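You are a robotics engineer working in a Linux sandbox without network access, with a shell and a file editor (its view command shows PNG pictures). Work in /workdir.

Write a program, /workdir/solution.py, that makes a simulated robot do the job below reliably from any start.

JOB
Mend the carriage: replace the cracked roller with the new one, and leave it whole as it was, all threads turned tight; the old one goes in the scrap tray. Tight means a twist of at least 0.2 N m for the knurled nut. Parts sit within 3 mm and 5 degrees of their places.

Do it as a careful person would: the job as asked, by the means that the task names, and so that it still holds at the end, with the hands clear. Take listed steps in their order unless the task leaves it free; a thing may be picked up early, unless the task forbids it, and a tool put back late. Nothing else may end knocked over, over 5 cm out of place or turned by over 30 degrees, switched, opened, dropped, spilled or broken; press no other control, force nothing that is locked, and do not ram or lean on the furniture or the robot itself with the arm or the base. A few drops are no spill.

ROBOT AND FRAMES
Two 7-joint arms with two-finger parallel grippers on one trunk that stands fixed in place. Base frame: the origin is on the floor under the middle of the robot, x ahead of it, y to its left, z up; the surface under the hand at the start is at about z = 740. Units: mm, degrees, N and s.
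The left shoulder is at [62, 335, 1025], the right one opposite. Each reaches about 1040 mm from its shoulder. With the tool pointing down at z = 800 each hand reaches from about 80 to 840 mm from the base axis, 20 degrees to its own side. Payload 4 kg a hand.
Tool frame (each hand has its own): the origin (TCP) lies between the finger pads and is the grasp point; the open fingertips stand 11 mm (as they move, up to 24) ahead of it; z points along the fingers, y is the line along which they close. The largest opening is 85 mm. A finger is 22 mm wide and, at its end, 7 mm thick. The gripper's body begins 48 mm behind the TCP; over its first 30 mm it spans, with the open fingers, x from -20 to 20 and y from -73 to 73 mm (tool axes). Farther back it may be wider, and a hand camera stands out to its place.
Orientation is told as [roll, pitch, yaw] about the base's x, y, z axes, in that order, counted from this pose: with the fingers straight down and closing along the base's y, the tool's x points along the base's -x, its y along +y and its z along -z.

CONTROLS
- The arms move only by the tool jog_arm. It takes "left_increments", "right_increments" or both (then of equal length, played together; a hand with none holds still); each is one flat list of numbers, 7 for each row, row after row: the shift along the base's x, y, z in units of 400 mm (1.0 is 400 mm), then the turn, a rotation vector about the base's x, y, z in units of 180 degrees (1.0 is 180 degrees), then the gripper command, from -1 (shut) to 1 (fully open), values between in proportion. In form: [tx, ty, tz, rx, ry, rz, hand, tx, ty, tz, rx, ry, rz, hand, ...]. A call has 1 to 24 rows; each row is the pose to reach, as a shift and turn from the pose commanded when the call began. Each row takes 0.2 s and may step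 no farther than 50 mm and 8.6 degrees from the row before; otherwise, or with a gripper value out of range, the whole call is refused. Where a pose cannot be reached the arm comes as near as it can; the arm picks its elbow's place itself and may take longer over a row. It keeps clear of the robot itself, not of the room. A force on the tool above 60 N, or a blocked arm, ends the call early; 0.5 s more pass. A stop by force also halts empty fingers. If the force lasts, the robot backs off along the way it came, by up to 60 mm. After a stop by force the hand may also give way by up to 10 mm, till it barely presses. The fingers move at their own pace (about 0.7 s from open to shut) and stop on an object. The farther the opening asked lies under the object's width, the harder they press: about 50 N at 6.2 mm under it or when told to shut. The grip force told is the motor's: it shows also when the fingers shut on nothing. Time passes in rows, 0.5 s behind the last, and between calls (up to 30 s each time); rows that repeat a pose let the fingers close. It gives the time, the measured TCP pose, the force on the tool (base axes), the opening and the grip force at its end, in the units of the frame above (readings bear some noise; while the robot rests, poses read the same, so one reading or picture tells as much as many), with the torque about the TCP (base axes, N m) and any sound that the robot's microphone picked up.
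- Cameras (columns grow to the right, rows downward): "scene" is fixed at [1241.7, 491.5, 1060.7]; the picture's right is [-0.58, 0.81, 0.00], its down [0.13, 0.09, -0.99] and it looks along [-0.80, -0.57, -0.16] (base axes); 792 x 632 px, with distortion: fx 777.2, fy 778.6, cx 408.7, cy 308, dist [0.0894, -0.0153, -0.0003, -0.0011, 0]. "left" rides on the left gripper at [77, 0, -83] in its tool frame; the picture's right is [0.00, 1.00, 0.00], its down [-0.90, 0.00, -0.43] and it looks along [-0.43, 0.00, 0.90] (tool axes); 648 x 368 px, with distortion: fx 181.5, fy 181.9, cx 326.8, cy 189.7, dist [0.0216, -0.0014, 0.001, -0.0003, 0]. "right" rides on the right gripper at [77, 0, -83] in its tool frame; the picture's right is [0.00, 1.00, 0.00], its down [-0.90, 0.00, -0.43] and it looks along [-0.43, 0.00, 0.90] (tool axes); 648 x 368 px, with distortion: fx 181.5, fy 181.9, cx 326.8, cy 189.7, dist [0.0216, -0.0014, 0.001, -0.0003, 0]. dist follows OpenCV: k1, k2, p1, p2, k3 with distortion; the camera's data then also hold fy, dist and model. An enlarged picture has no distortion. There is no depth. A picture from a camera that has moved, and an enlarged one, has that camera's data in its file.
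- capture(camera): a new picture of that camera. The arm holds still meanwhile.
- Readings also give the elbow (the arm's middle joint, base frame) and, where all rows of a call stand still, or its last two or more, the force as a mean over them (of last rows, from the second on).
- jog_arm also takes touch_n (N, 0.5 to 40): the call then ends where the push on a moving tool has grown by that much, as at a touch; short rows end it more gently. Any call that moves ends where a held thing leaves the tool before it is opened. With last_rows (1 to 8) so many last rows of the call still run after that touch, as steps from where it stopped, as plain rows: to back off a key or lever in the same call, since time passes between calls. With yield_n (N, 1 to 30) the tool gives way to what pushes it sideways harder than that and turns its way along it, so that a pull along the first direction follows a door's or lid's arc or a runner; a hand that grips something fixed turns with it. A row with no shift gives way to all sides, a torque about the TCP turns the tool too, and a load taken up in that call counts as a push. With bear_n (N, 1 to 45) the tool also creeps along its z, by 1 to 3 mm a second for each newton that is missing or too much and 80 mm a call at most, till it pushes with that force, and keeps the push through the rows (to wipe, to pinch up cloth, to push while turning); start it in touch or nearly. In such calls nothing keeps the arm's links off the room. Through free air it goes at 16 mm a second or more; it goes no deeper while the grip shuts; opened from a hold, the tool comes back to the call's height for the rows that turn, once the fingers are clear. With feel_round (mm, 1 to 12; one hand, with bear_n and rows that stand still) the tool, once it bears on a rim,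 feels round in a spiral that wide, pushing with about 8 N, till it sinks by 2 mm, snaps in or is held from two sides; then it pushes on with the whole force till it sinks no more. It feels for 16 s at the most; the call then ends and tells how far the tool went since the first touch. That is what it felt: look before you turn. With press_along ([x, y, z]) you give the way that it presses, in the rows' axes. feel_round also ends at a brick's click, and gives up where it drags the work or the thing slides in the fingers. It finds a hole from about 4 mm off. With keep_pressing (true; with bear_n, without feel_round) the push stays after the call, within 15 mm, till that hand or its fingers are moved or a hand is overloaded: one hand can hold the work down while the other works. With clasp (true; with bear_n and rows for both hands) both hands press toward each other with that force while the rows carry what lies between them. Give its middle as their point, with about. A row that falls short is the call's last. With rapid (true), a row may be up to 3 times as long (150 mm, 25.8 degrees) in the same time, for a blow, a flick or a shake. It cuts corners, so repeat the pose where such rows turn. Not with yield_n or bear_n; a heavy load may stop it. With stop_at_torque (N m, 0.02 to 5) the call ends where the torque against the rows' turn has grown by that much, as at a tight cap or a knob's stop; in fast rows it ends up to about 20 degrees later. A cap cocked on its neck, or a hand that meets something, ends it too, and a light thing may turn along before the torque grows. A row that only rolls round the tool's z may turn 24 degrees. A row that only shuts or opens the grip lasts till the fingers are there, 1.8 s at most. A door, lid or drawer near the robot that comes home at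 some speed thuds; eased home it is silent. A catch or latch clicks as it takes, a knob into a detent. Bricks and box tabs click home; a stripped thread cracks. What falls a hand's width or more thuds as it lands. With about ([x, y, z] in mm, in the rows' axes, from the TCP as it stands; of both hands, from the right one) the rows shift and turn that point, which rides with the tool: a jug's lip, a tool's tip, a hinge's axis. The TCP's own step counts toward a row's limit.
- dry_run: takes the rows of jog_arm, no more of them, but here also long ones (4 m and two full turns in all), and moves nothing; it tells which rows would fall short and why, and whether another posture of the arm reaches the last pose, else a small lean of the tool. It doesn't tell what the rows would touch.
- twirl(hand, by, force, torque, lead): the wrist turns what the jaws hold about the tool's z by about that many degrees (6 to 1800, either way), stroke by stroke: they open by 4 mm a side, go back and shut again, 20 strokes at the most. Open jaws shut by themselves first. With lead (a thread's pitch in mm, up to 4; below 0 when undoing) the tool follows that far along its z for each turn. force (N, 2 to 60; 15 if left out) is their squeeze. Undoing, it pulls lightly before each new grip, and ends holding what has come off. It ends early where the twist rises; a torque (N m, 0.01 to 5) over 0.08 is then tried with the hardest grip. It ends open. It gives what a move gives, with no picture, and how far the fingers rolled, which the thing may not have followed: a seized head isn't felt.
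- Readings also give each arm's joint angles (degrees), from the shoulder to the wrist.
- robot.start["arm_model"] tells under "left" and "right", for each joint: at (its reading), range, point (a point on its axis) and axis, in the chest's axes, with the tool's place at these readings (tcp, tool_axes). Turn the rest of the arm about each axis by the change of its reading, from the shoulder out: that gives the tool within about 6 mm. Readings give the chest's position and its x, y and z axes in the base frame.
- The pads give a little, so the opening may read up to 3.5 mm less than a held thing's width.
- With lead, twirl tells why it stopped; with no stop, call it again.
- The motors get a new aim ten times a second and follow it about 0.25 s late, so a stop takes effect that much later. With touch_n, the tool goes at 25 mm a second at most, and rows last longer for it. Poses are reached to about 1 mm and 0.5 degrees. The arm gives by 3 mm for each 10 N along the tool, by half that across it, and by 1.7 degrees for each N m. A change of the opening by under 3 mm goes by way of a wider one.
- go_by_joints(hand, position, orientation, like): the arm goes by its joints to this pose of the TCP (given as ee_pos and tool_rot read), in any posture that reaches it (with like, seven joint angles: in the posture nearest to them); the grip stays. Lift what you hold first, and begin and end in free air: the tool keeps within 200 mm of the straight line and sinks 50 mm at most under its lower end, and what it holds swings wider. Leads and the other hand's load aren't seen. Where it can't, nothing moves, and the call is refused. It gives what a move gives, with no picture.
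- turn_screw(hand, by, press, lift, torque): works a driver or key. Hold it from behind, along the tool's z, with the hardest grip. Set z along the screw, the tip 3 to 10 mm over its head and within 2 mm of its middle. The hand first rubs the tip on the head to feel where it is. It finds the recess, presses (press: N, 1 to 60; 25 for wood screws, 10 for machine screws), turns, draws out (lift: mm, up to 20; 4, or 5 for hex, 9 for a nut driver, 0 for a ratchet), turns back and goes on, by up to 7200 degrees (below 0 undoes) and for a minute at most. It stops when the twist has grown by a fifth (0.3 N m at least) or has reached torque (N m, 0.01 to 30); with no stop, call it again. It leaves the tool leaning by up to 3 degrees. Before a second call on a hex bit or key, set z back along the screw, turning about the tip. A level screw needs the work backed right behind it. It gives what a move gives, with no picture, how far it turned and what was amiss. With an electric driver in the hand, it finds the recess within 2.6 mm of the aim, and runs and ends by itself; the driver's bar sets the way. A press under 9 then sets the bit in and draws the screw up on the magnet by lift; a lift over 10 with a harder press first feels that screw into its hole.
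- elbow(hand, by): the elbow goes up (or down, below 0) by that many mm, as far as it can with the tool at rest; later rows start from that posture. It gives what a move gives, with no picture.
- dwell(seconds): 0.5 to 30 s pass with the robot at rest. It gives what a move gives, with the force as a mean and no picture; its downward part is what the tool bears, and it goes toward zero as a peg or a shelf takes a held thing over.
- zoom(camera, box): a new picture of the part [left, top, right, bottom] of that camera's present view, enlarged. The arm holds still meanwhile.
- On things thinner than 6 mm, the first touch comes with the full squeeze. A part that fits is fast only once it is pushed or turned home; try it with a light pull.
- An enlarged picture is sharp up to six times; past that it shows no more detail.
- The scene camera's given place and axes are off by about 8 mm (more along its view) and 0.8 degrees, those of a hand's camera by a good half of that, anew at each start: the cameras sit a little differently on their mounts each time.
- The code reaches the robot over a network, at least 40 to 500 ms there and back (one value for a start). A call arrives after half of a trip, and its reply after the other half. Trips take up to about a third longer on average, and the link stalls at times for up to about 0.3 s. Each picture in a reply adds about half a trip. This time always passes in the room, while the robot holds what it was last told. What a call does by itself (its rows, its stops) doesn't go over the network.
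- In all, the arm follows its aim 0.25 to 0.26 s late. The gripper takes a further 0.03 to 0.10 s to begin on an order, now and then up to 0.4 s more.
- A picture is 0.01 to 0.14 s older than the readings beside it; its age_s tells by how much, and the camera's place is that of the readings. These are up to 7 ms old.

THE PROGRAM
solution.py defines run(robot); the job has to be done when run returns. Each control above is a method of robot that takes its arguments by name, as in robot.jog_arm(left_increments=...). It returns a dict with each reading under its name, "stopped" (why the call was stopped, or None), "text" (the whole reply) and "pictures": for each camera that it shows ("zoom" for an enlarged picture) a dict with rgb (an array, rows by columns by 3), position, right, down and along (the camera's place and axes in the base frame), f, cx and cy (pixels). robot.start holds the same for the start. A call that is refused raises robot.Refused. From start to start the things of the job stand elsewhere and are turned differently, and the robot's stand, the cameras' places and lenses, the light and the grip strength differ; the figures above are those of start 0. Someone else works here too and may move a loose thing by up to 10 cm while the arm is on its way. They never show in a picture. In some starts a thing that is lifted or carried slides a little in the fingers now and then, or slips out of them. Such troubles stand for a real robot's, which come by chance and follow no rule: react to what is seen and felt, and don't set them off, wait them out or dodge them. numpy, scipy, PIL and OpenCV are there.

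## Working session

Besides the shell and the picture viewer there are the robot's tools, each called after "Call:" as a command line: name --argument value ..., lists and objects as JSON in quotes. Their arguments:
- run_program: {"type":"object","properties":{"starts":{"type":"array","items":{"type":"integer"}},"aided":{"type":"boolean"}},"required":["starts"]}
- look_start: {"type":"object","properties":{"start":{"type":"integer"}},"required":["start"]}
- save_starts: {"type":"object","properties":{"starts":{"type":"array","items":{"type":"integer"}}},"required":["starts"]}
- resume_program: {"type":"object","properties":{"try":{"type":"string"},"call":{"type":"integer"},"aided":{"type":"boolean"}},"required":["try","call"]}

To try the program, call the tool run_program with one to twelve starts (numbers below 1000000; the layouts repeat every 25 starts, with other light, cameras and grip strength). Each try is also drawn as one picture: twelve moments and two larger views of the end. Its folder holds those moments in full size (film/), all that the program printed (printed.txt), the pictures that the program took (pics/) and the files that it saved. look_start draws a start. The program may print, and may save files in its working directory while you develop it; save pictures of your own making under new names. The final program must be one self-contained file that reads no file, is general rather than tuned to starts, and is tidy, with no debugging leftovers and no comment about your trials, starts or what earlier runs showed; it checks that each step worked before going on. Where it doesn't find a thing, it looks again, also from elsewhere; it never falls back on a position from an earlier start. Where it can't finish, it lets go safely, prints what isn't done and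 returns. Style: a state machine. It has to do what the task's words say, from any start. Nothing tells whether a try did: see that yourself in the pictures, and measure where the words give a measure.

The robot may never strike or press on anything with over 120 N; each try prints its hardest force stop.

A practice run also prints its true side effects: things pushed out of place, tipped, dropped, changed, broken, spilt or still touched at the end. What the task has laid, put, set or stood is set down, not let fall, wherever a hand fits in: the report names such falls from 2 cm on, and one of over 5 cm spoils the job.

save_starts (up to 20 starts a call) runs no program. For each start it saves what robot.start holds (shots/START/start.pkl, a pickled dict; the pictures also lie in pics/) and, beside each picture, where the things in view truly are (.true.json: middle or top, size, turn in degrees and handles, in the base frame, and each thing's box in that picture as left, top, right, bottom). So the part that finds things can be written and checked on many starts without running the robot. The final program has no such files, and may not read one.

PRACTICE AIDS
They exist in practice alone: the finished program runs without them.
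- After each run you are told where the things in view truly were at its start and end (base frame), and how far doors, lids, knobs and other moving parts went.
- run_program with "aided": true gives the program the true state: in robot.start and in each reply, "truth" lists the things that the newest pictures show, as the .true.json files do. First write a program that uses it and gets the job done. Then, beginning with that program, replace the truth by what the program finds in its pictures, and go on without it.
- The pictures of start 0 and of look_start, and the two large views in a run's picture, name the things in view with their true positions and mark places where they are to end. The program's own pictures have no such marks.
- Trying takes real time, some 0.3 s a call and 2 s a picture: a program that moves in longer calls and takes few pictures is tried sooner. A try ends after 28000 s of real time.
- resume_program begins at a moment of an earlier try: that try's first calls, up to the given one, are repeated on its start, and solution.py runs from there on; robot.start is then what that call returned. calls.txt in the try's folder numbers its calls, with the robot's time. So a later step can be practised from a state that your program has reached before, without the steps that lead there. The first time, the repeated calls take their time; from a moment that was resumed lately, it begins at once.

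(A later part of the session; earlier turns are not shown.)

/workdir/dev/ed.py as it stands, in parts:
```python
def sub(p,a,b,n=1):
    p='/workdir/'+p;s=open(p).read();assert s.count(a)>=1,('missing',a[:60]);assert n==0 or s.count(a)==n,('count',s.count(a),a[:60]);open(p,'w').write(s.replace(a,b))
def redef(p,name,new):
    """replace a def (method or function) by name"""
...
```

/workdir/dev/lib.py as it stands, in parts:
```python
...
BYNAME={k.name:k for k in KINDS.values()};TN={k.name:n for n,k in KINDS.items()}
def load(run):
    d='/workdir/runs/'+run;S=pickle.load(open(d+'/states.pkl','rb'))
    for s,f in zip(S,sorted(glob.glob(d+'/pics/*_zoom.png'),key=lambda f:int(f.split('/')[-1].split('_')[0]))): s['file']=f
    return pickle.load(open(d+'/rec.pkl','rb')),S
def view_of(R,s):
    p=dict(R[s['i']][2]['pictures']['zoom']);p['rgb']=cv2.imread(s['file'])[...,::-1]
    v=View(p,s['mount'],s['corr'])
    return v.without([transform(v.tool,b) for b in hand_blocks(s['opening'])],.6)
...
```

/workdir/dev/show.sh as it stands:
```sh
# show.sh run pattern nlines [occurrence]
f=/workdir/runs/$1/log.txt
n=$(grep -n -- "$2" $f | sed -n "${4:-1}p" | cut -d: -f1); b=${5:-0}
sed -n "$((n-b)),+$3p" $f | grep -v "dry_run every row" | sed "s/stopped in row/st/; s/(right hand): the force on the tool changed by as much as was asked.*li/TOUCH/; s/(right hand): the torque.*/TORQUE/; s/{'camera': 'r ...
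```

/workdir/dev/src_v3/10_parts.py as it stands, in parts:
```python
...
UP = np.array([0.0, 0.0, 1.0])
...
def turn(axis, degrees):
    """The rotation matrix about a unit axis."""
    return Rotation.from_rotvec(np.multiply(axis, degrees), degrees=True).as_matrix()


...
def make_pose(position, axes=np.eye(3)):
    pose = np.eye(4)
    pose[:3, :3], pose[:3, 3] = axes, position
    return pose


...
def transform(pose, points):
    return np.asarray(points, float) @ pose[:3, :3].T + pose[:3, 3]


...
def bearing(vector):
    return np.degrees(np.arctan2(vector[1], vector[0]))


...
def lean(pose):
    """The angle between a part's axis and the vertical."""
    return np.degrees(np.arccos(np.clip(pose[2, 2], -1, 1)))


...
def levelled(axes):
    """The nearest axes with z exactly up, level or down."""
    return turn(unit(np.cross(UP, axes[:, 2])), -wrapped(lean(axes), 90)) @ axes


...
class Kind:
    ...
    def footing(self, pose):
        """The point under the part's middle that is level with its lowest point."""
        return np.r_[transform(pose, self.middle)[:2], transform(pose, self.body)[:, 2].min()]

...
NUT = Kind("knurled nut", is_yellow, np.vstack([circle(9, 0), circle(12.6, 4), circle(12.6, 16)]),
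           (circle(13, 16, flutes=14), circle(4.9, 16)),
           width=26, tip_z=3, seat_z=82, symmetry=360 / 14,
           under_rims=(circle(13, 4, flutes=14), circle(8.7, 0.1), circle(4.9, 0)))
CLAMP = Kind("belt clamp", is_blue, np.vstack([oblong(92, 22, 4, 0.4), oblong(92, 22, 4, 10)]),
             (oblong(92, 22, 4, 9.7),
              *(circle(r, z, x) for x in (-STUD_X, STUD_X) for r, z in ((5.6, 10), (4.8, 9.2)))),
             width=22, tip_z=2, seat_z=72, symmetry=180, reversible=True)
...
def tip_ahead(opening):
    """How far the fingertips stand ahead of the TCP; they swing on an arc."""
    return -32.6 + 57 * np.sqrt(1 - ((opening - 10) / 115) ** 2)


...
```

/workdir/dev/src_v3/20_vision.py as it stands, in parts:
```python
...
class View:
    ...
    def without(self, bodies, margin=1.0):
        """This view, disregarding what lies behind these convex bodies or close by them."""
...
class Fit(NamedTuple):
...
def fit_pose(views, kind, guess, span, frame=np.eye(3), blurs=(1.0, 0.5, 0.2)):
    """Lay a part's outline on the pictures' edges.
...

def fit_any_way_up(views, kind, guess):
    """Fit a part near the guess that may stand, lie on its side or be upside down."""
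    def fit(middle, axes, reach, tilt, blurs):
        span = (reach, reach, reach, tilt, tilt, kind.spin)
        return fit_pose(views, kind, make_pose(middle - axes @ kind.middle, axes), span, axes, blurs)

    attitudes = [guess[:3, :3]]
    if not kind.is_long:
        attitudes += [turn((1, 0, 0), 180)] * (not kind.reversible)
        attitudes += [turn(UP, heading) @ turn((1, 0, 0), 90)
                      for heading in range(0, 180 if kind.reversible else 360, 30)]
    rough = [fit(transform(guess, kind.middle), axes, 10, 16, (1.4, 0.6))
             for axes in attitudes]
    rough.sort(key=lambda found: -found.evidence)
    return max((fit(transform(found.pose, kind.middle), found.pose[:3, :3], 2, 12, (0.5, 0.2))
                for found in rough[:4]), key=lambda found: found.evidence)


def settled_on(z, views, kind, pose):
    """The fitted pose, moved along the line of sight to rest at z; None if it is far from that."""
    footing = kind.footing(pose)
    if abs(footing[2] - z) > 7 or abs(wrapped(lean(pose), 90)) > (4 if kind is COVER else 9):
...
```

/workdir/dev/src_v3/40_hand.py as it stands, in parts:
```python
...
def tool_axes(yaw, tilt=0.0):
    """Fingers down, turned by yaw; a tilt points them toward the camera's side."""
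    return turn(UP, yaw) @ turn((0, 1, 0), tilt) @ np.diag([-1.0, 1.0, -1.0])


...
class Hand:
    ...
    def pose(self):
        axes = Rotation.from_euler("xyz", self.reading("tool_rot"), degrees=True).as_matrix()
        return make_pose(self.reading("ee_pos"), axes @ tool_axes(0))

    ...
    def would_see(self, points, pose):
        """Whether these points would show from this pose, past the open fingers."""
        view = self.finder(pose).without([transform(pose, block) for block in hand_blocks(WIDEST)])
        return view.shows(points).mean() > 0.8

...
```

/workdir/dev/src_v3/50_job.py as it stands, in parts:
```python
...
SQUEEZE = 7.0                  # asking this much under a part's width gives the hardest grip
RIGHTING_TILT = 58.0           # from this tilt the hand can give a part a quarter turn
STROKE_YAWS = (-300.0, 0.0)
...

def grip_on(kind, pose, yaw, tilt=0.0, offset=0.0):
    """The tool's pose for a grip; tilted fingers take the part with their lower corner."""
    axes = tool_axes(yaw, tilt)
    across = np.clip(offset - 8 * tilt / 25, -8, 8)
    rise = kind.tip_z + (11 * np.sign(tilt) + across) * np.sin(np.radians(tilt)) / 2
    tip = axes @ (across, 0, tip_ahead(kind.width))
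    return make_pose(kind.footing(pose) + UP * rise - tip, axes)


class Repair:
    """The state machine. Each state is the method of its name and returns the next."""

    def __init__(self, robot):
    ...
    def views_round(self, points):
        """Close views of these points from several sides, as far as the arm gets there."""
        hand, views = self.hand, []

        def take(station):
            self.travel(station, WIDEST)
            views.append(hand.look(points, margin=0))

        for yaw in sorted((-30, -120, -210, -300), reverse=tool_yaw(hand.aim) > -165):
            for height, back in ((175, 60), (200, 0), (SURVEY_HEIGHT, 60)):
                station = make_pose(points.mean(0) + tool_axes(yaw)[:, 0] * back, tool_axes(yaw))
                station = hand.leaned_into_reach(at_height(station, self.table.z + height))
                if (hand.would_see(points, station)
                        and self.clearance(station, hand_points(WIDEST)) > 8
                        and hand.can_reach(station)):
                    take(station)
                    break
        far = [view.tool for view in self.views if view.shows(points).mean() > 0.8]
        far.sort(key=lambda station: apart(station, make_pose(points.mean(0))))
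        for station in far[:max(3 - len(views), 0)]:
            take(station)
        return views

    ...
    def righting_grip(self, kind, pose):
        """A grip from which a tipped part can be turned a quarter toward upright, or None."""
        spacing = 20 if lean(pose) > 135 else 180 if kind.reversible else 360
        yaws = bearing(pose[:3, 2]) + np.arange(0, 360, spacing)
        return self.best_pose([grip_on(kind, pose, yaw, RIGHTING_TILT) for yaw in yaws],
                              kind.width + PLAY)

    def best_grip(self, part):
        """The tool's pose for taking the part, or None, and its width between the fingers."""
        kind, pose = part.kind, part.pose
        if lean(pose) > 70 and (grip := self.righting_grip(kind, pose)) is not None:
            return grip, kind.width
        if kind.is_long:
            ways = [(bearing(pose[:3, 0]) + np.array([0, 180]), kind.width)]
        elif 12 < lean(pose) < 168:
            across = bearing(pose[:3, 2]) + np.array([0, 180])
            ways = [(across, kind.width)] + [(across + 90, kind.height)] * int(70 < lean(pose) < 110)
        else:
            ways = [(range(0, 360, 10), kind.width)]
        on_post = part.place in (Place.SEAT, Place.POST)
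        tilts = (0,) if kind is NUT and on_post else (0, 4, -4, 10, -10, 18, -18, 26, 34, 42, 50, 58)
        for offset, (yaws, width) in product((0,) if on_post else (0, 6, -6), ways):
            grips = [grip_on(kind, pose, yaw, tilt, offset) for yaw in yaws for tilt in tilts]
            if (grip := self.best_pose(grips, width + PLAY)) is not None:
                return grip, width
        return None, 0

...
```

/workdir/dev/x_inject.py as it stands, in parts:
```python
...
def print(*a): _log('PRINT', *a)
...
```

```bash
cd /workdir; grep -c DROP runs/021_*/log.txt | tr '\n' ' '; echo; cat runs/021_*/log.txt | grep -c SAVED; grep -l -E "leant|blocked" runs/021_*/log.txt; for n in 77 79 80 107 85; do echo "== $n"; grep -E "^(DROP|LAND|SAVED|LOST|PRINT|STATE drag)" runs/021_start$n/log.txt | grep -v -E "Not done|injected" | cut -c1-120 | uniq -c | tail -13; done
```

```text
runs/021_start107/log.txt:5 runs/021_start75/log.txt:9 runs/021_start76/log.txt:10 runs/021_start77/log.txt:3 runs/021_start78/log.txt:8 runs/021_start79/log.txt:6 runs/021_start80/log.txt:6 runs/021_start81/log.txt:4 runs/021_start83/log.txt:3 runs/021_start84/log.txt:10 runs/021_start85/log.txt:4 runs/021_start86/log.txt:4 
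66
runs/021_start80/log.txt
== 77
      1 DROP thread cap TABLE from [-26.6  83.6 130.3]
      1 LAND thread cap [96.  78.9  8. ] tilt 91
      1 SAVED thread cap setbacks 4 took 219
      1 DROP thread cap TABLE from [27.3 90.7 60.9]
      1 LAND thread cap [ 55.  109.9   8. ] tilt 180
      1 SAVED thread cap setbacks 5 took 300
      1 DROP belt clamp TABLE from [-88.6  68.9  75.2]
      1 LAND belt clamp [-82.   65.9  20. ] tilt 20
     11 PRINT park: the belt clamp found no footing
== 79
      1 SAVED knurled nut setbacks 1 took 49
      1 DROP knurled nut TABLE from [ 27.3  90.  100. ]
      1 LAND knurled nut [34.2 73.3  8. ] tilt 0
      1 SAVED knurled nut setbacks 1 took 49
      1 DROP cover TABLE from [  2.2 158.3  39.2]
      1 LAND cover [  2.2 156.3   8. ] tilt 0
      1 SAVED cover setbacks 1 took 74
      1 DROP brass collar TABLE from [-50.8 227.2  43.2]
      1 LAND brass collar [  1.2 234.3  10. ] tilt 90
      1 SAVED brass collar setbacks 2 took 110
      1 DROP cracked roller TRAY from [92.  82.6 43.8]
      1 LAND cracked roller [89.2 81.3 16. ] tilt 38
     11 PRINT park: the cracked roller found no footing
== 80
      1 LAND cracked roller [-212.8    9.9   11. ] tilt 0
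      1 SAVED cracked roller setbacks 1 took 46
      1 DROP brass collar SEAT from [94.2 84.2 72.5]
      1 LAND brass collar [161.2 124.9   7. ] tilt 180
      1 SAVED brass collar setbacks 2 took 155
      1 DROP cover SEAT from [ -0.1  90.  135.1]
      1 LAND cover [21.2 92.9 18. ] tilt 10
      1 PRINT inventory: stopped in row 11 (right hand): the arm was blocked (hand on something outside); the commanded pose is 
      2 PRINT inventory: stopped in row 4 (right hand): the arm was blocked (hand on something outside); the commanded pose is n
      1 PRINT inventory: stopped in row 5 (right hand): the arm was blocked (hand on something outside); the commanded pose is n
      1 LOST knurled nut
      1 PRINT lost knurled nut
      4 PRINT grasp: the fingers met something on their way to the cover
== 107
      1 SAVED knurled nut setbacks 1 took 52
      1 DROP knurled nut TABLE from [ 26.8  90.  137.4]
      1 LAND knurled nut [29.5 90.1  8. ] tilt 0
      1 SAVED knurled nut setbacks 1 took 52
      1 PRINT lift: stopped in row 13 (right hand): the held thing left the tool; the commanded pose is now the measured one
      1 PRINT park: stopped in row 15 (right hand): the held thing left the tool; the commanded pose is now the measured one
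      1 DROP cracked roller TRAY from [90.7 81.7 80.6]
      1 LAND cracked roller [90.5 80.1 21. ] tilt 0
      1 PRINT grasp: the cracked roller is not where it was
      1 SAVED cracked roller setbacks 3 took 251
      1 DROP belt clamp SEAT from [ 0.1 90.  62.1]
      1 LAND belt clamp [-1.5 89.1 16. ] tilt 15
     11 PRINT park: the belt clamp found no footing
== 85
      1 SAVED new roller setbacks 1 took 100
      1 DROP brass collar SEAT from [59.8 86.  42.5]
      1 LAND brass collar [40.8 91.3  7. ] tilt 0
      1 PRINT offer: stopped in row 2 (right hand): the held thing left the tool; the commanded pose is now the measured one
      1 SAVED brass collar setbacks 2 took 176
      1 DROP cover SEAT from [-0.  90.  39.9]
      1 LAND cover [-4.2 83.3 17. ] tilt 15
      1 STATE drag cover ASTRAY TABLE
      2 PRINT grasp: the fingers met something on their way to the cover
      1 PRINT inventory: the thread cap is not in view
      1 LOST thread cap
      1 PRINT lost thread cap
      2 PRINT grasp: the fingers met something on their way to the cover
```

```bash
cd /workdir && for n in 77 79 107; do echo == $n; W=170 sh dev/show.sh 021_start$n "found no footing" 21 1 21 | grep -v STATE; done; W=230 sh dev/show.sh 021_start80 "PRINT inventory: stopped" 6 1 5
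```

```text
== 77
 #486 t 1057.7 [483.4 38.3 914.6] [0.1 -0.3 -30.1] F [0.3 -0.8 0.3] w 85.0 0.0 
 #487 zoom 103
 ANY4 belt clamp [536.6 7.6 757.1] yaw 3.2 lean 14.7 moved [0.6 -0.4 12.1] q 0.65 col 0.89 err [-1.4 -1.4 -2.9] -179.0 20
 #489 t 1065.3 [536.2 7.8 811.8] [0.2 -4. 3. ] F [0.5 0.8 0.9] w 33.8 0.1 
 #490 {'touch_n': 10} t 1066.9 [536. 7.4 803.7] [0.2 -4. 3. ] F [0.2 0. 0.3] w 33.8 0.1 
 #491 {'touch_n': 6} t 1069.6 [536.7 7.5 766.3] [0.2 -4. 3. ] F [-0.5 0.3 0.2] w 33.8 0.1 
 #492 t 1071.3 [536.9 7.6 767.5] [0.2 -4. 3. ] F [-0.5 0.4 1.7] w 21.4 43.3 
 #493 zoom 104
 FIT belt clamp [535.8 7.2 757.3] yaw 3.1 lean 14.7 moved [-0.5 -0.3 -0. ] q 0.42 col 0.83 err [-2.2 -0.8 -2.7] -177.0 19
 #494 {'touch_n': 25} t 1073.4 [536.1 7.8 782.6] [0.3 -4. 3. ] F [-0.7 0.1 -0.8] w 21.4 43.0 HELD [-1.4 0.1 -2.7] tilt 20 
 #496 t 1077.3 [495.8 -36.2 811.3] [-0.1 -9.6 2.1] F [-0.2 -0.5 0.8] w 21.4 42.6 HELD [-2. 0.1 -2.8] tilt 14 
 #497 t 1080.6 [468. -126.3 794.3] [-0.2 -18.6 0.2] F [-0.3 0. -0.7] w 21.4 42.8 HELD [-1.5 0.3 -2.5] tilt 5 
 #498 {'touch_n': 4} t 1083.7 [467.5 -126. 766.3] [-0.1 -18.6 0.2] F [0.6 -0.4 -0.6] w 21.4 42.8 HELD [-2. 0. -2.4] tilt 5 ["st 12 TOUCH"]
PRINT park: the belt clamp found no footing
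== 79
 #447 t 1005.4 [678.4 -76.5 915.3] [-0.1 0.2 60. ] F [0.6 -0.4 -1.1] w 85.2 0.1 
 #448 zoom 107
 ANY4 cracked roller [708.5 -24.2 756.1] yaw -6.3 lean 34.5 moved [0.5 -0.2 9.1] q 0.82 col 0.93 err [-0.5 0.8 0.1] 169.0 38
 #450 t 1022.4 [698.7 -40.6 914.6] [-1.9 2. 168.8] F [-0.3 0.2 0.4] w 46.6 0.0 
 #451 t 1025.7 [708.3 -24. 812. ] [0.1 3.9 -144.5] F [-0.1 0.4 0.5] w 46.6 0.1 
 #452 {'touch_n': 10} t 1027.4 [708.6 -24.5 801.5] [0.1 3.9 -144.5] F [0.5 -0.2 0.3] w 46.6 0.0 
 #453 {'touch_n': 6} t 1030.0 [708.4 -24.7 766.9] [0. 3.9 -144.5] F [-0.6 -0.1 -0.1] w 46.6 0.0 
 #454 t 1031.8 [708.4 -24.8 767.1] [0.1 3.9 -144.5] F [0. 0. -0.9] w 33.5 36.7 
 #455 zoom 108
 FIT cracked roller [709.5 -23.3 756.2] yaw -6.4 lean 34.5 moved [1.5 0.8 -0. ] q 0.48 col 0.90 err [0.5 1.7 0.2] 170.0 38
 #456 {'touch_n': 25} t 1033.9 [708.6 -25. 781.6] [0.1 3.8 -144.5] F [-0.8 -0.6 -0.7] w 33.5 36.0 HELD [-0.1 0.2 -0.4] tilt 38 
 #458 t 1037.5 [686.6 -23.2 809.8] [11.2 -11.5 -102.4] F [-1. 1.2 0. ] w 33.5 36.5 HELD [0. -0.2 0.2] tilt 25 
 #459 t 1040.7 [667.4 -23. 796.1] [0. -30.6 -63.8] F [-0.6 0.9 0. ] w 33.5 36.5 HELD [0.1 0.1 -0.3] tilt 4 
 #460 {'touch_n': 4} t 1044.0 [667.5 -23.1 765.7] [0. -30.6 -63.8] F [-0.2 0. 0.7] w 33.5 36.5 HELD [0.5 0.1 0.1] tilt 4 ["st 13 TOUCH"]
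PRINT park: the cracked roller found no footing
== 107
 #811 zoom 189
 #813 t 1748.0 [563.7 -37.5 915.2] [0.2 -0.1 -30.1] F [-0.6 0.4 0.2] w 85.2 0.1 
 #814 zoom 190
 ANY4 belt clamp [617.8 -68.2 755.5] yaw -0.4 lean 14.9 moved [1.8 -0.2 10.5] q 0.99 col 0.95 err [-0.2 -0.2 -0.5] 180.0 15
 #816 t 1755.1 [617.5 -68.5 810.4] [0. 0.1 -0.3] F [-0.9 0.7 0. ] w 34.4 0.1 
 #817 {'touch_n': 10} t 1756.7 [617.6 -68.4 802.2] [0. 0.2 -0.3] F [0.3 -0.1 0.6] w 34.4 0.0 
 #818 {'touch_n': 6} t 1759.5 [617.7 -68.1 765.2] [0. 0.1 -0.3] F [0. 0.3 -1.1] w 34.4 0.1 
 #819 t 1761.2 [617.6 -68. 765.5] [0. 0.1 -0.3] F [-0.1 0.8 -0.4] w 21.7 29.8 
 #820 zoom 191
 FIT belt clamp [619. -67.8 755.3] yaw -0.3 lean 14.8 moved [1.2 -0. -0. ] q 0.96 col 0.95 err [1. 0.2 -0.7] 180.0 15
 #821 {'touch_n': 25} t 1763.5 [617.9 -68.1 780.5] [0. 0.1 -0.3] F [0.5 0.4 -1.5] w 21.7 29.8 HELD [0.3 0.1 -0.5] tilt 15 
 #823 t 1767.9 [527.1 -53.2 794.8] [-0.2 15. 0.1] F [-0.9 0.7 0.4] w 21.7 29.5 HELD [1.2 0.2 -1. ] tilt 0 
 #824 {'touch_n': 4} t 1771.2 [526.7 -53.5 766.1] [-0.2 15. 0.1] F [0.8 -1. 0.8] w 21.7 29.6 HELD [0.7 -0.5 -0.8] tilt 0 ["st 12 TOUCH"]
PRINT park: the belt clamp found no footing
 #674 zoom 156
 ANY4 knurled nut [617. 29.6 759.8] yaw -6.1 lean 24.0 moved [-11.9 1.3 11.8] q 0.32 col 0.00 err [22. -1.4 10.8] 55.0 10
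 #676 t 1421.6 [717. -230.5 1047.3] [-13. -4.5 60.2] F [0. 0.1 -1. ] w 84.9 0.2 
 #677 t 1425.0 [861.7 -431.6 1066.4] [-34.5 -10.5 56.7] F [0. 1.3 -1.2] w 84.9 0.1 ['stops so far: 1', 'st 11 (right hand): the arm was blocked (hand on something outside); the commanded pose is now the measured one']
PRINT inventory: st 11 (right hand): the arm was blocked (hand on something outside); the commanded pose is now the measured one
STATE recover cover UNKNOWN SEAT
```

```bash
cd /workdir && cat > /tmp/e.py <<'EOF'
exec(open('dev/ed.py').read())
redef('src/50_job.py','grip_on','''
def grip_on(kind, pose, yaw, tilt=0.0, offset=0.0):
    """The tool's pose for a grip; tilted fingers take the part with their lower corner.

    Where the part lies aslant, the tool leans with it.
    """
    axes, level = tool_axes(yaw, tilt), make_pose(0, levelled(pose[:3, :3]))
    across = np.clip(offset - 8 * tilt / 25, -8, 8)
    rise = kind.tip_z + (11 * np.sign(tilt) + across) * np.sin(np.radians(tilt)) / 2
    tip = axes @ (across, 0, tip_ahead(kind.width))
    return pose @ level.T @ make_pose(kind.footing(level) + UP * rise - tip, axes)
''')
sub('src/50_job.py','''        if lean(pose) > 70 and (grip := self.righting_grip(kind, pose)) is not None:
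            return grip, kind.width
        if kind.is_long:
            ways = [(bearing(pose[:3, 0]) + np.array([0, 180]), kind.width)]
        elif 12 < lean(pose) < 168:
            across = bearing(pose[:3, 2]) + np.array([0, 180])
            ways = [(across, kind.width)] + [(across + 90, kind.height)] * int(70 < lean(pose) < 110)
''','''        if kind.is_long:
            across = bearing(pose[:3, 0]) + np.array([0, 180])
            ways = [(across, kind.width)] if lean(pose) < 45 else []
        elif lean(pose) > 70 and (grip := self.righting_grip(kind, pose)) is not None:
            return grip, kind.width
        elif 45 < lean(pose) < 135:
            across = bearing(pose[:3, 2]) + np.array([0, 180])
            ways = [(across, kind.width), (across + 90, kind.height)]
''')
sub('src/50_job.py','''        tilts = (0,) if kind is NUT and on_post else (0, 4, -4, 10, -10, 18, -18, 26, 34, 42, 50, 58)
''','''        tilts = (0,) if kind is NUT and on_post else GRIP_TILTS
''')
sub('src/50_job.py','''RIGHTING_TILT =''','''GRIP_TILTS = (0, 4, -4, 10, -10, 18, -18, 26, 34, 42, 50, 58)
RIGHTING_TILT =''')
sub('src/50_job.py','''                if (hand.would_see(points, station)
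''','''                if (station[1, 3] > hand.shoulder[1] + 20 and hand.would_see(points, station)
''')
redef('src/20_vision.py','fit_any_way_up','''
def fit_any_way_up(views, kind, guess):
    """Fit a part near the guess that may stand, lie on its side or be upside down."""
    on_side = turn((1, 0, 0), 90)
    attitudes = [guess[:3, :3]]
    if kind is CLAMP:
        attitudes += [guess[:3, :3] @ on_side]
    if not kind.is_long:
        attitudes += [on_side @ on_side] * (not kind.reversible)
        attitudes += [turn(UP, heading) @ on_side
                      for heading in range(0, 180 if kind.reversible else 360, 30)]
    middle = transform(guess, kind.middle)
    poses = [make_pose(middle - axes @ kind.middle, axes) for axes in attitudes]
    for count, reach, tilt, blurs in ((None, 10, 16, (1.4, 0.6)), (4, 3, 12, (0.6, 0.3)),
                                      (2, 3, 8, (0.5, 0.2))):
        span = (reach, reach, reach, tilt, tilt, kind.spin)
        fits = [fit_pose(views, kind, pose, span, pose[:3, :3], blurs) for pose in poses[:count]]
        fits.sort(key=lambda fit: -fit.evidence)
        poses = [fit.pose for fit in fits]
    return fits[0]
''')
EOF
python3 /tmp/e.py; cat dev/x_drag.py | head -30
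cat > dev/t4.py <<'EOF'
# refit all examine groups of runs against the truth (old vs new fit)
exec(open('/workdir/dev/lib.py').read())
import re
for run in sys.argv[1:]:
    R,S=load(run);L=open(f'/workdir/runs/{run}/log.txt').read().split('\n');last=None;bad=0;n=0;t0=time.time()
    for l in L:
        m=re.match(r'  #\d+ zoom (\d+)',l)
        if m: last=int(m[1])
        m=re.match(r'\s+ANY(\d) ([a-z ]+) \[(.*?)\] yaw (\S+) lean (\S+) moved \[(.*?)\] q (\S+) col (\S+) err \[(.*?)\] (\S+) (\S+)',l)
        if not m or m[2]=='scrap tray': continue
        k=BYNAME[m[2]];mid,mv,err=[np.array(m[i].split(),float) for i in (3,6,9)]
        if np.linalg.norm(err)>12: continue
        tilt=float(m[11])
        if tilt<3 and float(m[7])>.8: continue
        s=S[last];V=[view_of(R,x) for x in S[last-int(m[1])+1:last+1]]
        g=make_pose(mid-mv-k.middle,turn(UP,float(m[4])*k.is_long))
        V=[v.without([transform(p,BYNAME[a].body) for a,_,p,pl in s['parts'] if BYNAME[a].colour is k.colour and pl not in('UNKNOWN','HAND') and np.linalg.norm(transform(p,k.middle)-mid)>8]) for v in V]
        p,q,_=fit_any_way_up(V,k,g);e=transform(p,k.middle)-(mid-err);n+=1
        d=min(abs(lean(p)-tilt),abs(180-lean(p)-tilt) if k.reversible else 999)
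        if d>5 or np.linalg.norm(e)>2.5 or q<.66 or float(m[7])<.66: print(run,last,k.name,'tilt',tilt,'old',m[5],m[7],err,'new %.1f %.2f'%(lean(p),q),e)
    print(run,n,'%.0fs'%(time.time()-t0))
EOF
(python3 dev/t4.py 021_start{75,77,79,80,85,107} > /tmp/o1 &  python3 dev/t4.py 021_start{76,78,81,83,84,86} > /tmp/o2; wait); cat /tmp/o1 /tmp/o2
```

```text
class _E(Repair):
    def __init__(self, robot):
        for c in ('right', 'left'): robot.start.setdefault('pictures', {}).update(robot.capture(camera=c)['pictures'])
        robot.start.setdefault('arm_model', _pk.loads(_MODEL))
        Repair.__init__(self, robot)
    def run(self):
        hand = self.hand
        hand.move(at_height(hand.aim, 1000), make_pose((520, -100, 1000), tool_axes(-90)), opening=0); hand.robot.capture(camera='right')
        things = [t for t in _TRUTH[0] if 'centre' in t and t['centre'][2] < 750]
        kinds = {_NAME.get(k.name, k.name): k for k in (CAP, NUT, CLAMP, COVER, COLLAR, ROLLER)}
        for t in things:
            kind = kinds[t['name']]; c = np.array(t['centre'])
            for way, off in ((1, 0), (-1, 0.6 * kind.width / 2 + 11)):
                top = make_pose(c * [1, 1, 0] + [0, way * off, 740 + kind.height + tip_ahead(0)], tool_axes(-90))
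                hand.move(at_height(hand.aim, 900), at_height(top, 900), shifted(top, UP * 10), rest=1)
                try:
                    hand.move(shifted(top, -UP * 6), step=2, touch_n=3); f = hand.reading('wrist_force')
                    hand.move(shifted(hand.aim, (0, way * 20, 0)), step=2, bear_n=6, press_along=[0, 0, -1])
                except Setback as e: _b.print(str(e)[:50])
                g = hand.reading('wrist_force'); hand.move(shifted(hand.aim, UP * 30), step=8)
                n = _near(kind, c); _b.print(kind.name, 'off', off, 'F', f, g, 'moved', n['centre'] - c, n['tilt']); c = np.array(n['centre'])
_CLS[0] = _E
_MODEL = b'\x80\x04\x95\xad\x06\x00\x00\x00\x00\x00\x00}\x94(\x8c\x04left\x94}\x94(\x8c\x02at\x94]\x94(G@3:\xe1G\xae\x14{G@6L\xcc\xcc\xcc\xcc\xcdG\xc03\xd9\x99\x99\x99\x99\x9aG@R\x88Q\xeb\x85\x1e\xb8G@\x1d\xae\x14z\xe1G\xaeG@U1G\xae\x14z\xe1G@a\xb2\x8f\\(\xf5\xc3e\x8c\x05range\x94]\x94(]\x94(G\xc0e\xe0\x00\x00\x00\x00\x00G@e\xe0\x00\x00\x00\x00\x00e]\x94(G\xc0_\x80\x00\x00\x00\x00\x00G@_\x80\x00\x00\x00\x00\x00e]\x94(G\xc0e\xe0\x00\x00\x00\x00\x00G@e\xe0\x00\x00\x00\x00\x00e]\x94(G@\x00\x00\x00\x00\x00\x00\x00G@b \x00\x00\x00\x00\x00e]\x94(G\xc0e\xe0\x00\x00\x00\x00\x00G@e\xe0\x00\x00\x00\x00\x00e]\x94(G\xc0]@\x00\x00\x00\x00\x00G@]@\x00\x00\x00\x00\x00e]\x94(G\xc0e\xe0\x00\x00\x00\x00\x00G@e\xe0\x00\x00\x00\x00\x00ee\x8c\x05point\x94]\x94(]\x94(G@N\x00\x00\x00\x00\x00\x00G@t\xa0\x00\x00\x00\x00\x00G\xc0`\x0c\xcc\xcc\xcc\xcc\xcde]\x94(G@N\xe6fffffG@t\xf1\x99\x99\x99\x99\x9aG\x00\x00\x00\x00\x00\x00\x00\x00e]\x94(G@affffffG@s\xac\xcc\xcc\xcc\xcc\xcdG@hVfffffe]\x94(G@jVfffffG@q\xb8\x00\x00\x00\x00\x00G@xa\x99\x99\x99\x99\x9ae]\x94(G@w\x19\x99\x99\x99\x99\x9aG@b\xb6fffffG@wA\x99\x99\x99\x99\x9ae]\x94(G@|C33333G@U\x00\x00\x00\x00\x00\x00G@v\xa9\x99\x99\x99\x99\x9ae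]\x94(G@|C33333G@T\xf333333G@hc33333ee\x8c\x04axis\x94]\x94(]\x94(G\x00\x00\x00\x00\x00\x00\x00\x00G\x00\x00\x00\x00\x00\x00\x00\x00G\xbf\xf0\x00\x00\x00\x00\x00\x00e]\x94(G?\xd5\x13@N\xa4\xa8\xc1G?\xee6\xe2\xeb\x1cC-G\x00\x00\x00\x00\x00\x00\x00\x00e]\x94(G?\xd6\xec\xbf\xb1[W?G\xbf\xbf\xf9rGE8\xefG?\xed\x9b=\x07\xc8K^e]\x94(G?\xe3g\xa0\xf9\tk\xbaG?\xe9\x1bqu\x8e!\x96G\xbf\xc0|\x84\xb5\xdc\xc6?e]\x94(G?\xe8\xfcPH\x16\xf0\x07G\xbf\xe3\xc9\x1d\x14\xe3\xbc\xd3G\xbf\xb7\x1d\xe6\x9a\xd4,=e]\x94(G?\xe3\xdd\x97\xf6+j\xe8G?\xe9\x16\x87+\x02\x0cJG\xbf*6\xe2\xeb\x1cC-e]\x94(G?@bM\xd2\xf1\xa9\xfcG\xbfC\xa9*0U2aG\xbf\xf0\x00\x00\x00\x00\x00\x00ee\x8c\x06slides\x94]\x94(\x89\x89\x89\x89\x89\x89\x89e\x8c\x03tcp\x94]\x94(G@|C33333G@T\xec\xcc\xcc\xcc\xcc\xcdG@J\x8c\xcc\xcc\xcc\xcc\xcde\x8c\ttool_axes\x94]\x94(]\x94(G\xbf\xf0\x00\x00\x00\x00\x00\x00G\xbfF\xf0\x06\x8d\xb8\xba\xc7G\xbf@bM\xd2\xf1\xa9\xfce]\x94(G\xbfF\xf0\x06\x8d\xb8\xba\xc7G?\xf0\x00\x00\x00\x00\x00\x00G\xbfC\xa9*0U2ae]\x94(G?@bM\xd2\xf1\xa9\xfcG\xbfC\xa9*0U2aG\xbf\xf0\x00\x00\x00\x00\x00\x00eeu\x8c\x05right\x94}\x94(h\x03]\x94(G\xc0F\xb1\xeb\x85\x1e\xb8RG@@\xbc(\xf5\xc2\x8f\\G\xc0U\x85\xc2\x8f\\(\xf6G@U3\xd7\n=p\xa4G@@\xb5\xc2\x8f\\(\xf6G@W\t\x99\x99\x99\x99\x9aG@a\xb0Q\xeb\x85\x1e\xb8eh\x05]\x94(]\x94(G\xc0e\xe0\x00\x00\x00\x00\x00G@e\xe0\x00\x00\x00\x00\x00e]\x94(G\xc0_\x80\x00\x00\x00\x00\x00G@_\x80\x00\x00\x00\x00\x00e]\x94(G\xc0e\xe0\x00\x00\x00\x00\x00G@e\xe0\x00\x00\x00\x00\x00e]\x94(G@\x00\x00\x00\x00\x00\x00\x00G@b \x00\x00\x00\x00\x00e]\x94(G\xc0e\xe0\x00\x00\x00\x00\x00G@e\xe0\x00\x00\x00\x00\x00e]\x94(G\xc0]@\x00\x00\x00\x00\x00G@]@\x00\x00\x00\x00\x00e]\x94(G\xc0e\xe0\x00\x00\x00\x00\x00G@e\xe0\x00\x00\x00\x00\x00eeh\x0e]\x94(]\x94(G@N\x00\x00\x00\x00\x00\x00G\xc0t\xa0\x00\x00\x00\x00\x00G\xc0`\x0c\xcc\xcc\xcc\xcc\xcde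]\x94(G@L\x19\x99\x99\x99\x99\x9aG\xc0t\xdc\xcc\xcc\xcc\xcc\xcdG\x00\x00\x00\x00\x00\x00\x00\x00e]\x94(G@`\xa333333G\xc0zL\xcc\xcc\xcc\xcc\xcdG@e\xf0\x00\x00\x00\x00\x00e]\x94(G@jffffffG\xc0\x7f6fffffG@v(\x00\x00\x00\x00\x00e]\x94(G@w,\xcc\xcc\xcc\xcc\xcdG\xc0v\xdb33333G@v\xdefffffe]\x94(G@|X\x00\x00\x00\x00\x00G\xc0r\xb9\x99\x99\x99\x99\x9aG@w \x00\x00\x00\x00\x00e]\x94(G@|X\x00\x00\x00\x00\x00G\xc0r\xb8\x00\x00\x00\x00\x00G@iP\x00\x00\x00\x00\x00eeh\x17]\x94(]\x94(G\x00\x00\x00\x00\x00\x00\x00\x00G\x00\x00\x00\x00\x00\x00\x00\x00G?\xf0\x00\x00\x00\x00\x00\x00e]\x94(G?\xe6\xc7\xe2\x82@\xb7\x80G?\xe6y=\xd9\x7fb\xb7G\x00\x00\x00\x00\x00\x00\x00\x00e]\x94(G\xbf\xd8\xc9\x85\xf0oiDG?\xd9 [\xc0\x1a6\xe3G\xbf\xea\xb1\xc42\xcaW\xa8e]\x94(G\xbf\xe1&\x17\xc1\xbd\xa5\x12G?\xe4~($\x0bx\x03G?\xe1\x9b=\x07\xc8K^e]\x94(G\xbf\xe9\x07\xc8K]\xccdG\xbf\xe3\xe6\x9a\xd4,<\x9fG\xbf\xa3t\xbcj~\xf9\xdbe]\x94(G\xbf\xe3\xe9\xe1\xb0\x89\xa0\'G?\xe9\x0c\xb2\x95\xe9\xe1\xb1G\xbf*6\xe2\xeb\x1cC-e]\x94(G\xbfC\xa9*0U2aG\xbf*6\xe2\xeb\x1cC-G?\xf0\x00\x00\x00\x00\x00\x00eeh ]\x94(\x89\x89\x89\x89\x89\x89\x89eh"]\x94(G@|Y\x99\x99\x99\x99\x9aG\xc0r\xb6fffffG@N@\x00\x00\x00\x00\x00eh$]\x94(]\x94(G\xbf\xf0\x00\x00\x00\x00\x00\x00G?\x1a6\xe2\xeb\x1cC-G\xbfC\xa9*0U2ae]\x94(G?\x1a6\xe2\xeb\x1cC-G?\xf0\x00\x00\x00\x00\x00\x00G?*6\xe2\xeb\x1cC-e]\x94(G?C\xa9*0U2aG?*6\xe2\xeb\x1cC-G\xbf\xf0\x00\x00\x00\x00\x00\x00eeuu.'
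021_start75 6 72s
021_start77 103 belt clamp tilt 20.0 old 14.7 0.65 [-1.4 -1.4 -2.9] new 19.7 0.98 [-0.37 -0.23 -0.23]
021_start77 8 84s
021_start79 4 45s
021_start80 11 96s
021_start85 134 thread cap tilt 0.0 old 0.5 0.36 [ 0.2 -0.6  1.1] new 0.7 0.37 [ 0.25 -0.59  1.13]
021_start85 7 32s
021_start107 8 75s
021_start76 8 106s
021_start78 5 57s
021_start81 0 0s
021_start83 0 0s
021_start84 12 151s
021_start86 3 40s
```

```bash
cd /workdir && ls && ls dev && wc -l src/* && python3 dev/names.py; cat dev/build.sh
```

```text
__pycache__
dev
pics
runs
shots
solution.py
src
start0
base.py
build.sh
calib.pkl
d1.py
d2.py
drops.pkl
drops.py
e1.py
e2.py
e3.py
e4.py
e5.py
ed.py
elbow.py
h1.py
held.py
lib.py
logger.py
margins.py
mont.py
moves.py
moves2.py
names.py
replay.py
screw.py
show.sh
src_v1
src_v2
src_v3
t1.py
t2.py
t3.py
t4.py
v1.py
v2.py
v3.py
v4.py
v5.py
v6.py
x_begin.py
x_drag.py
x_drop.py
x_elbow.py
x_inject.py
x_twist.py
  267 src/10_parts.py
  302 src/20_vision.py
  127 src/30_table.py
  239 src/40_hand.py
  811 src/50_job.py
 1746 total
unused globals ['run']
unknown attrs ['Refused', 'dry_run', 'elbow', 'fun', 'integers', 'jog_arm', 'start', 'value', 'x', 'zoom']
unused methods [] unread attrs set()
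long lines [431, 609, 1127, 1140, 1181, 1217, 1266, 1343, 1570, 1682]
cd /workdir; cat src/[0-9]*.py > solution.py; [ "$1" = final ] || cat dev/logger.py $1 >> solution.py; python3 -m py_compile solution.py; date
```

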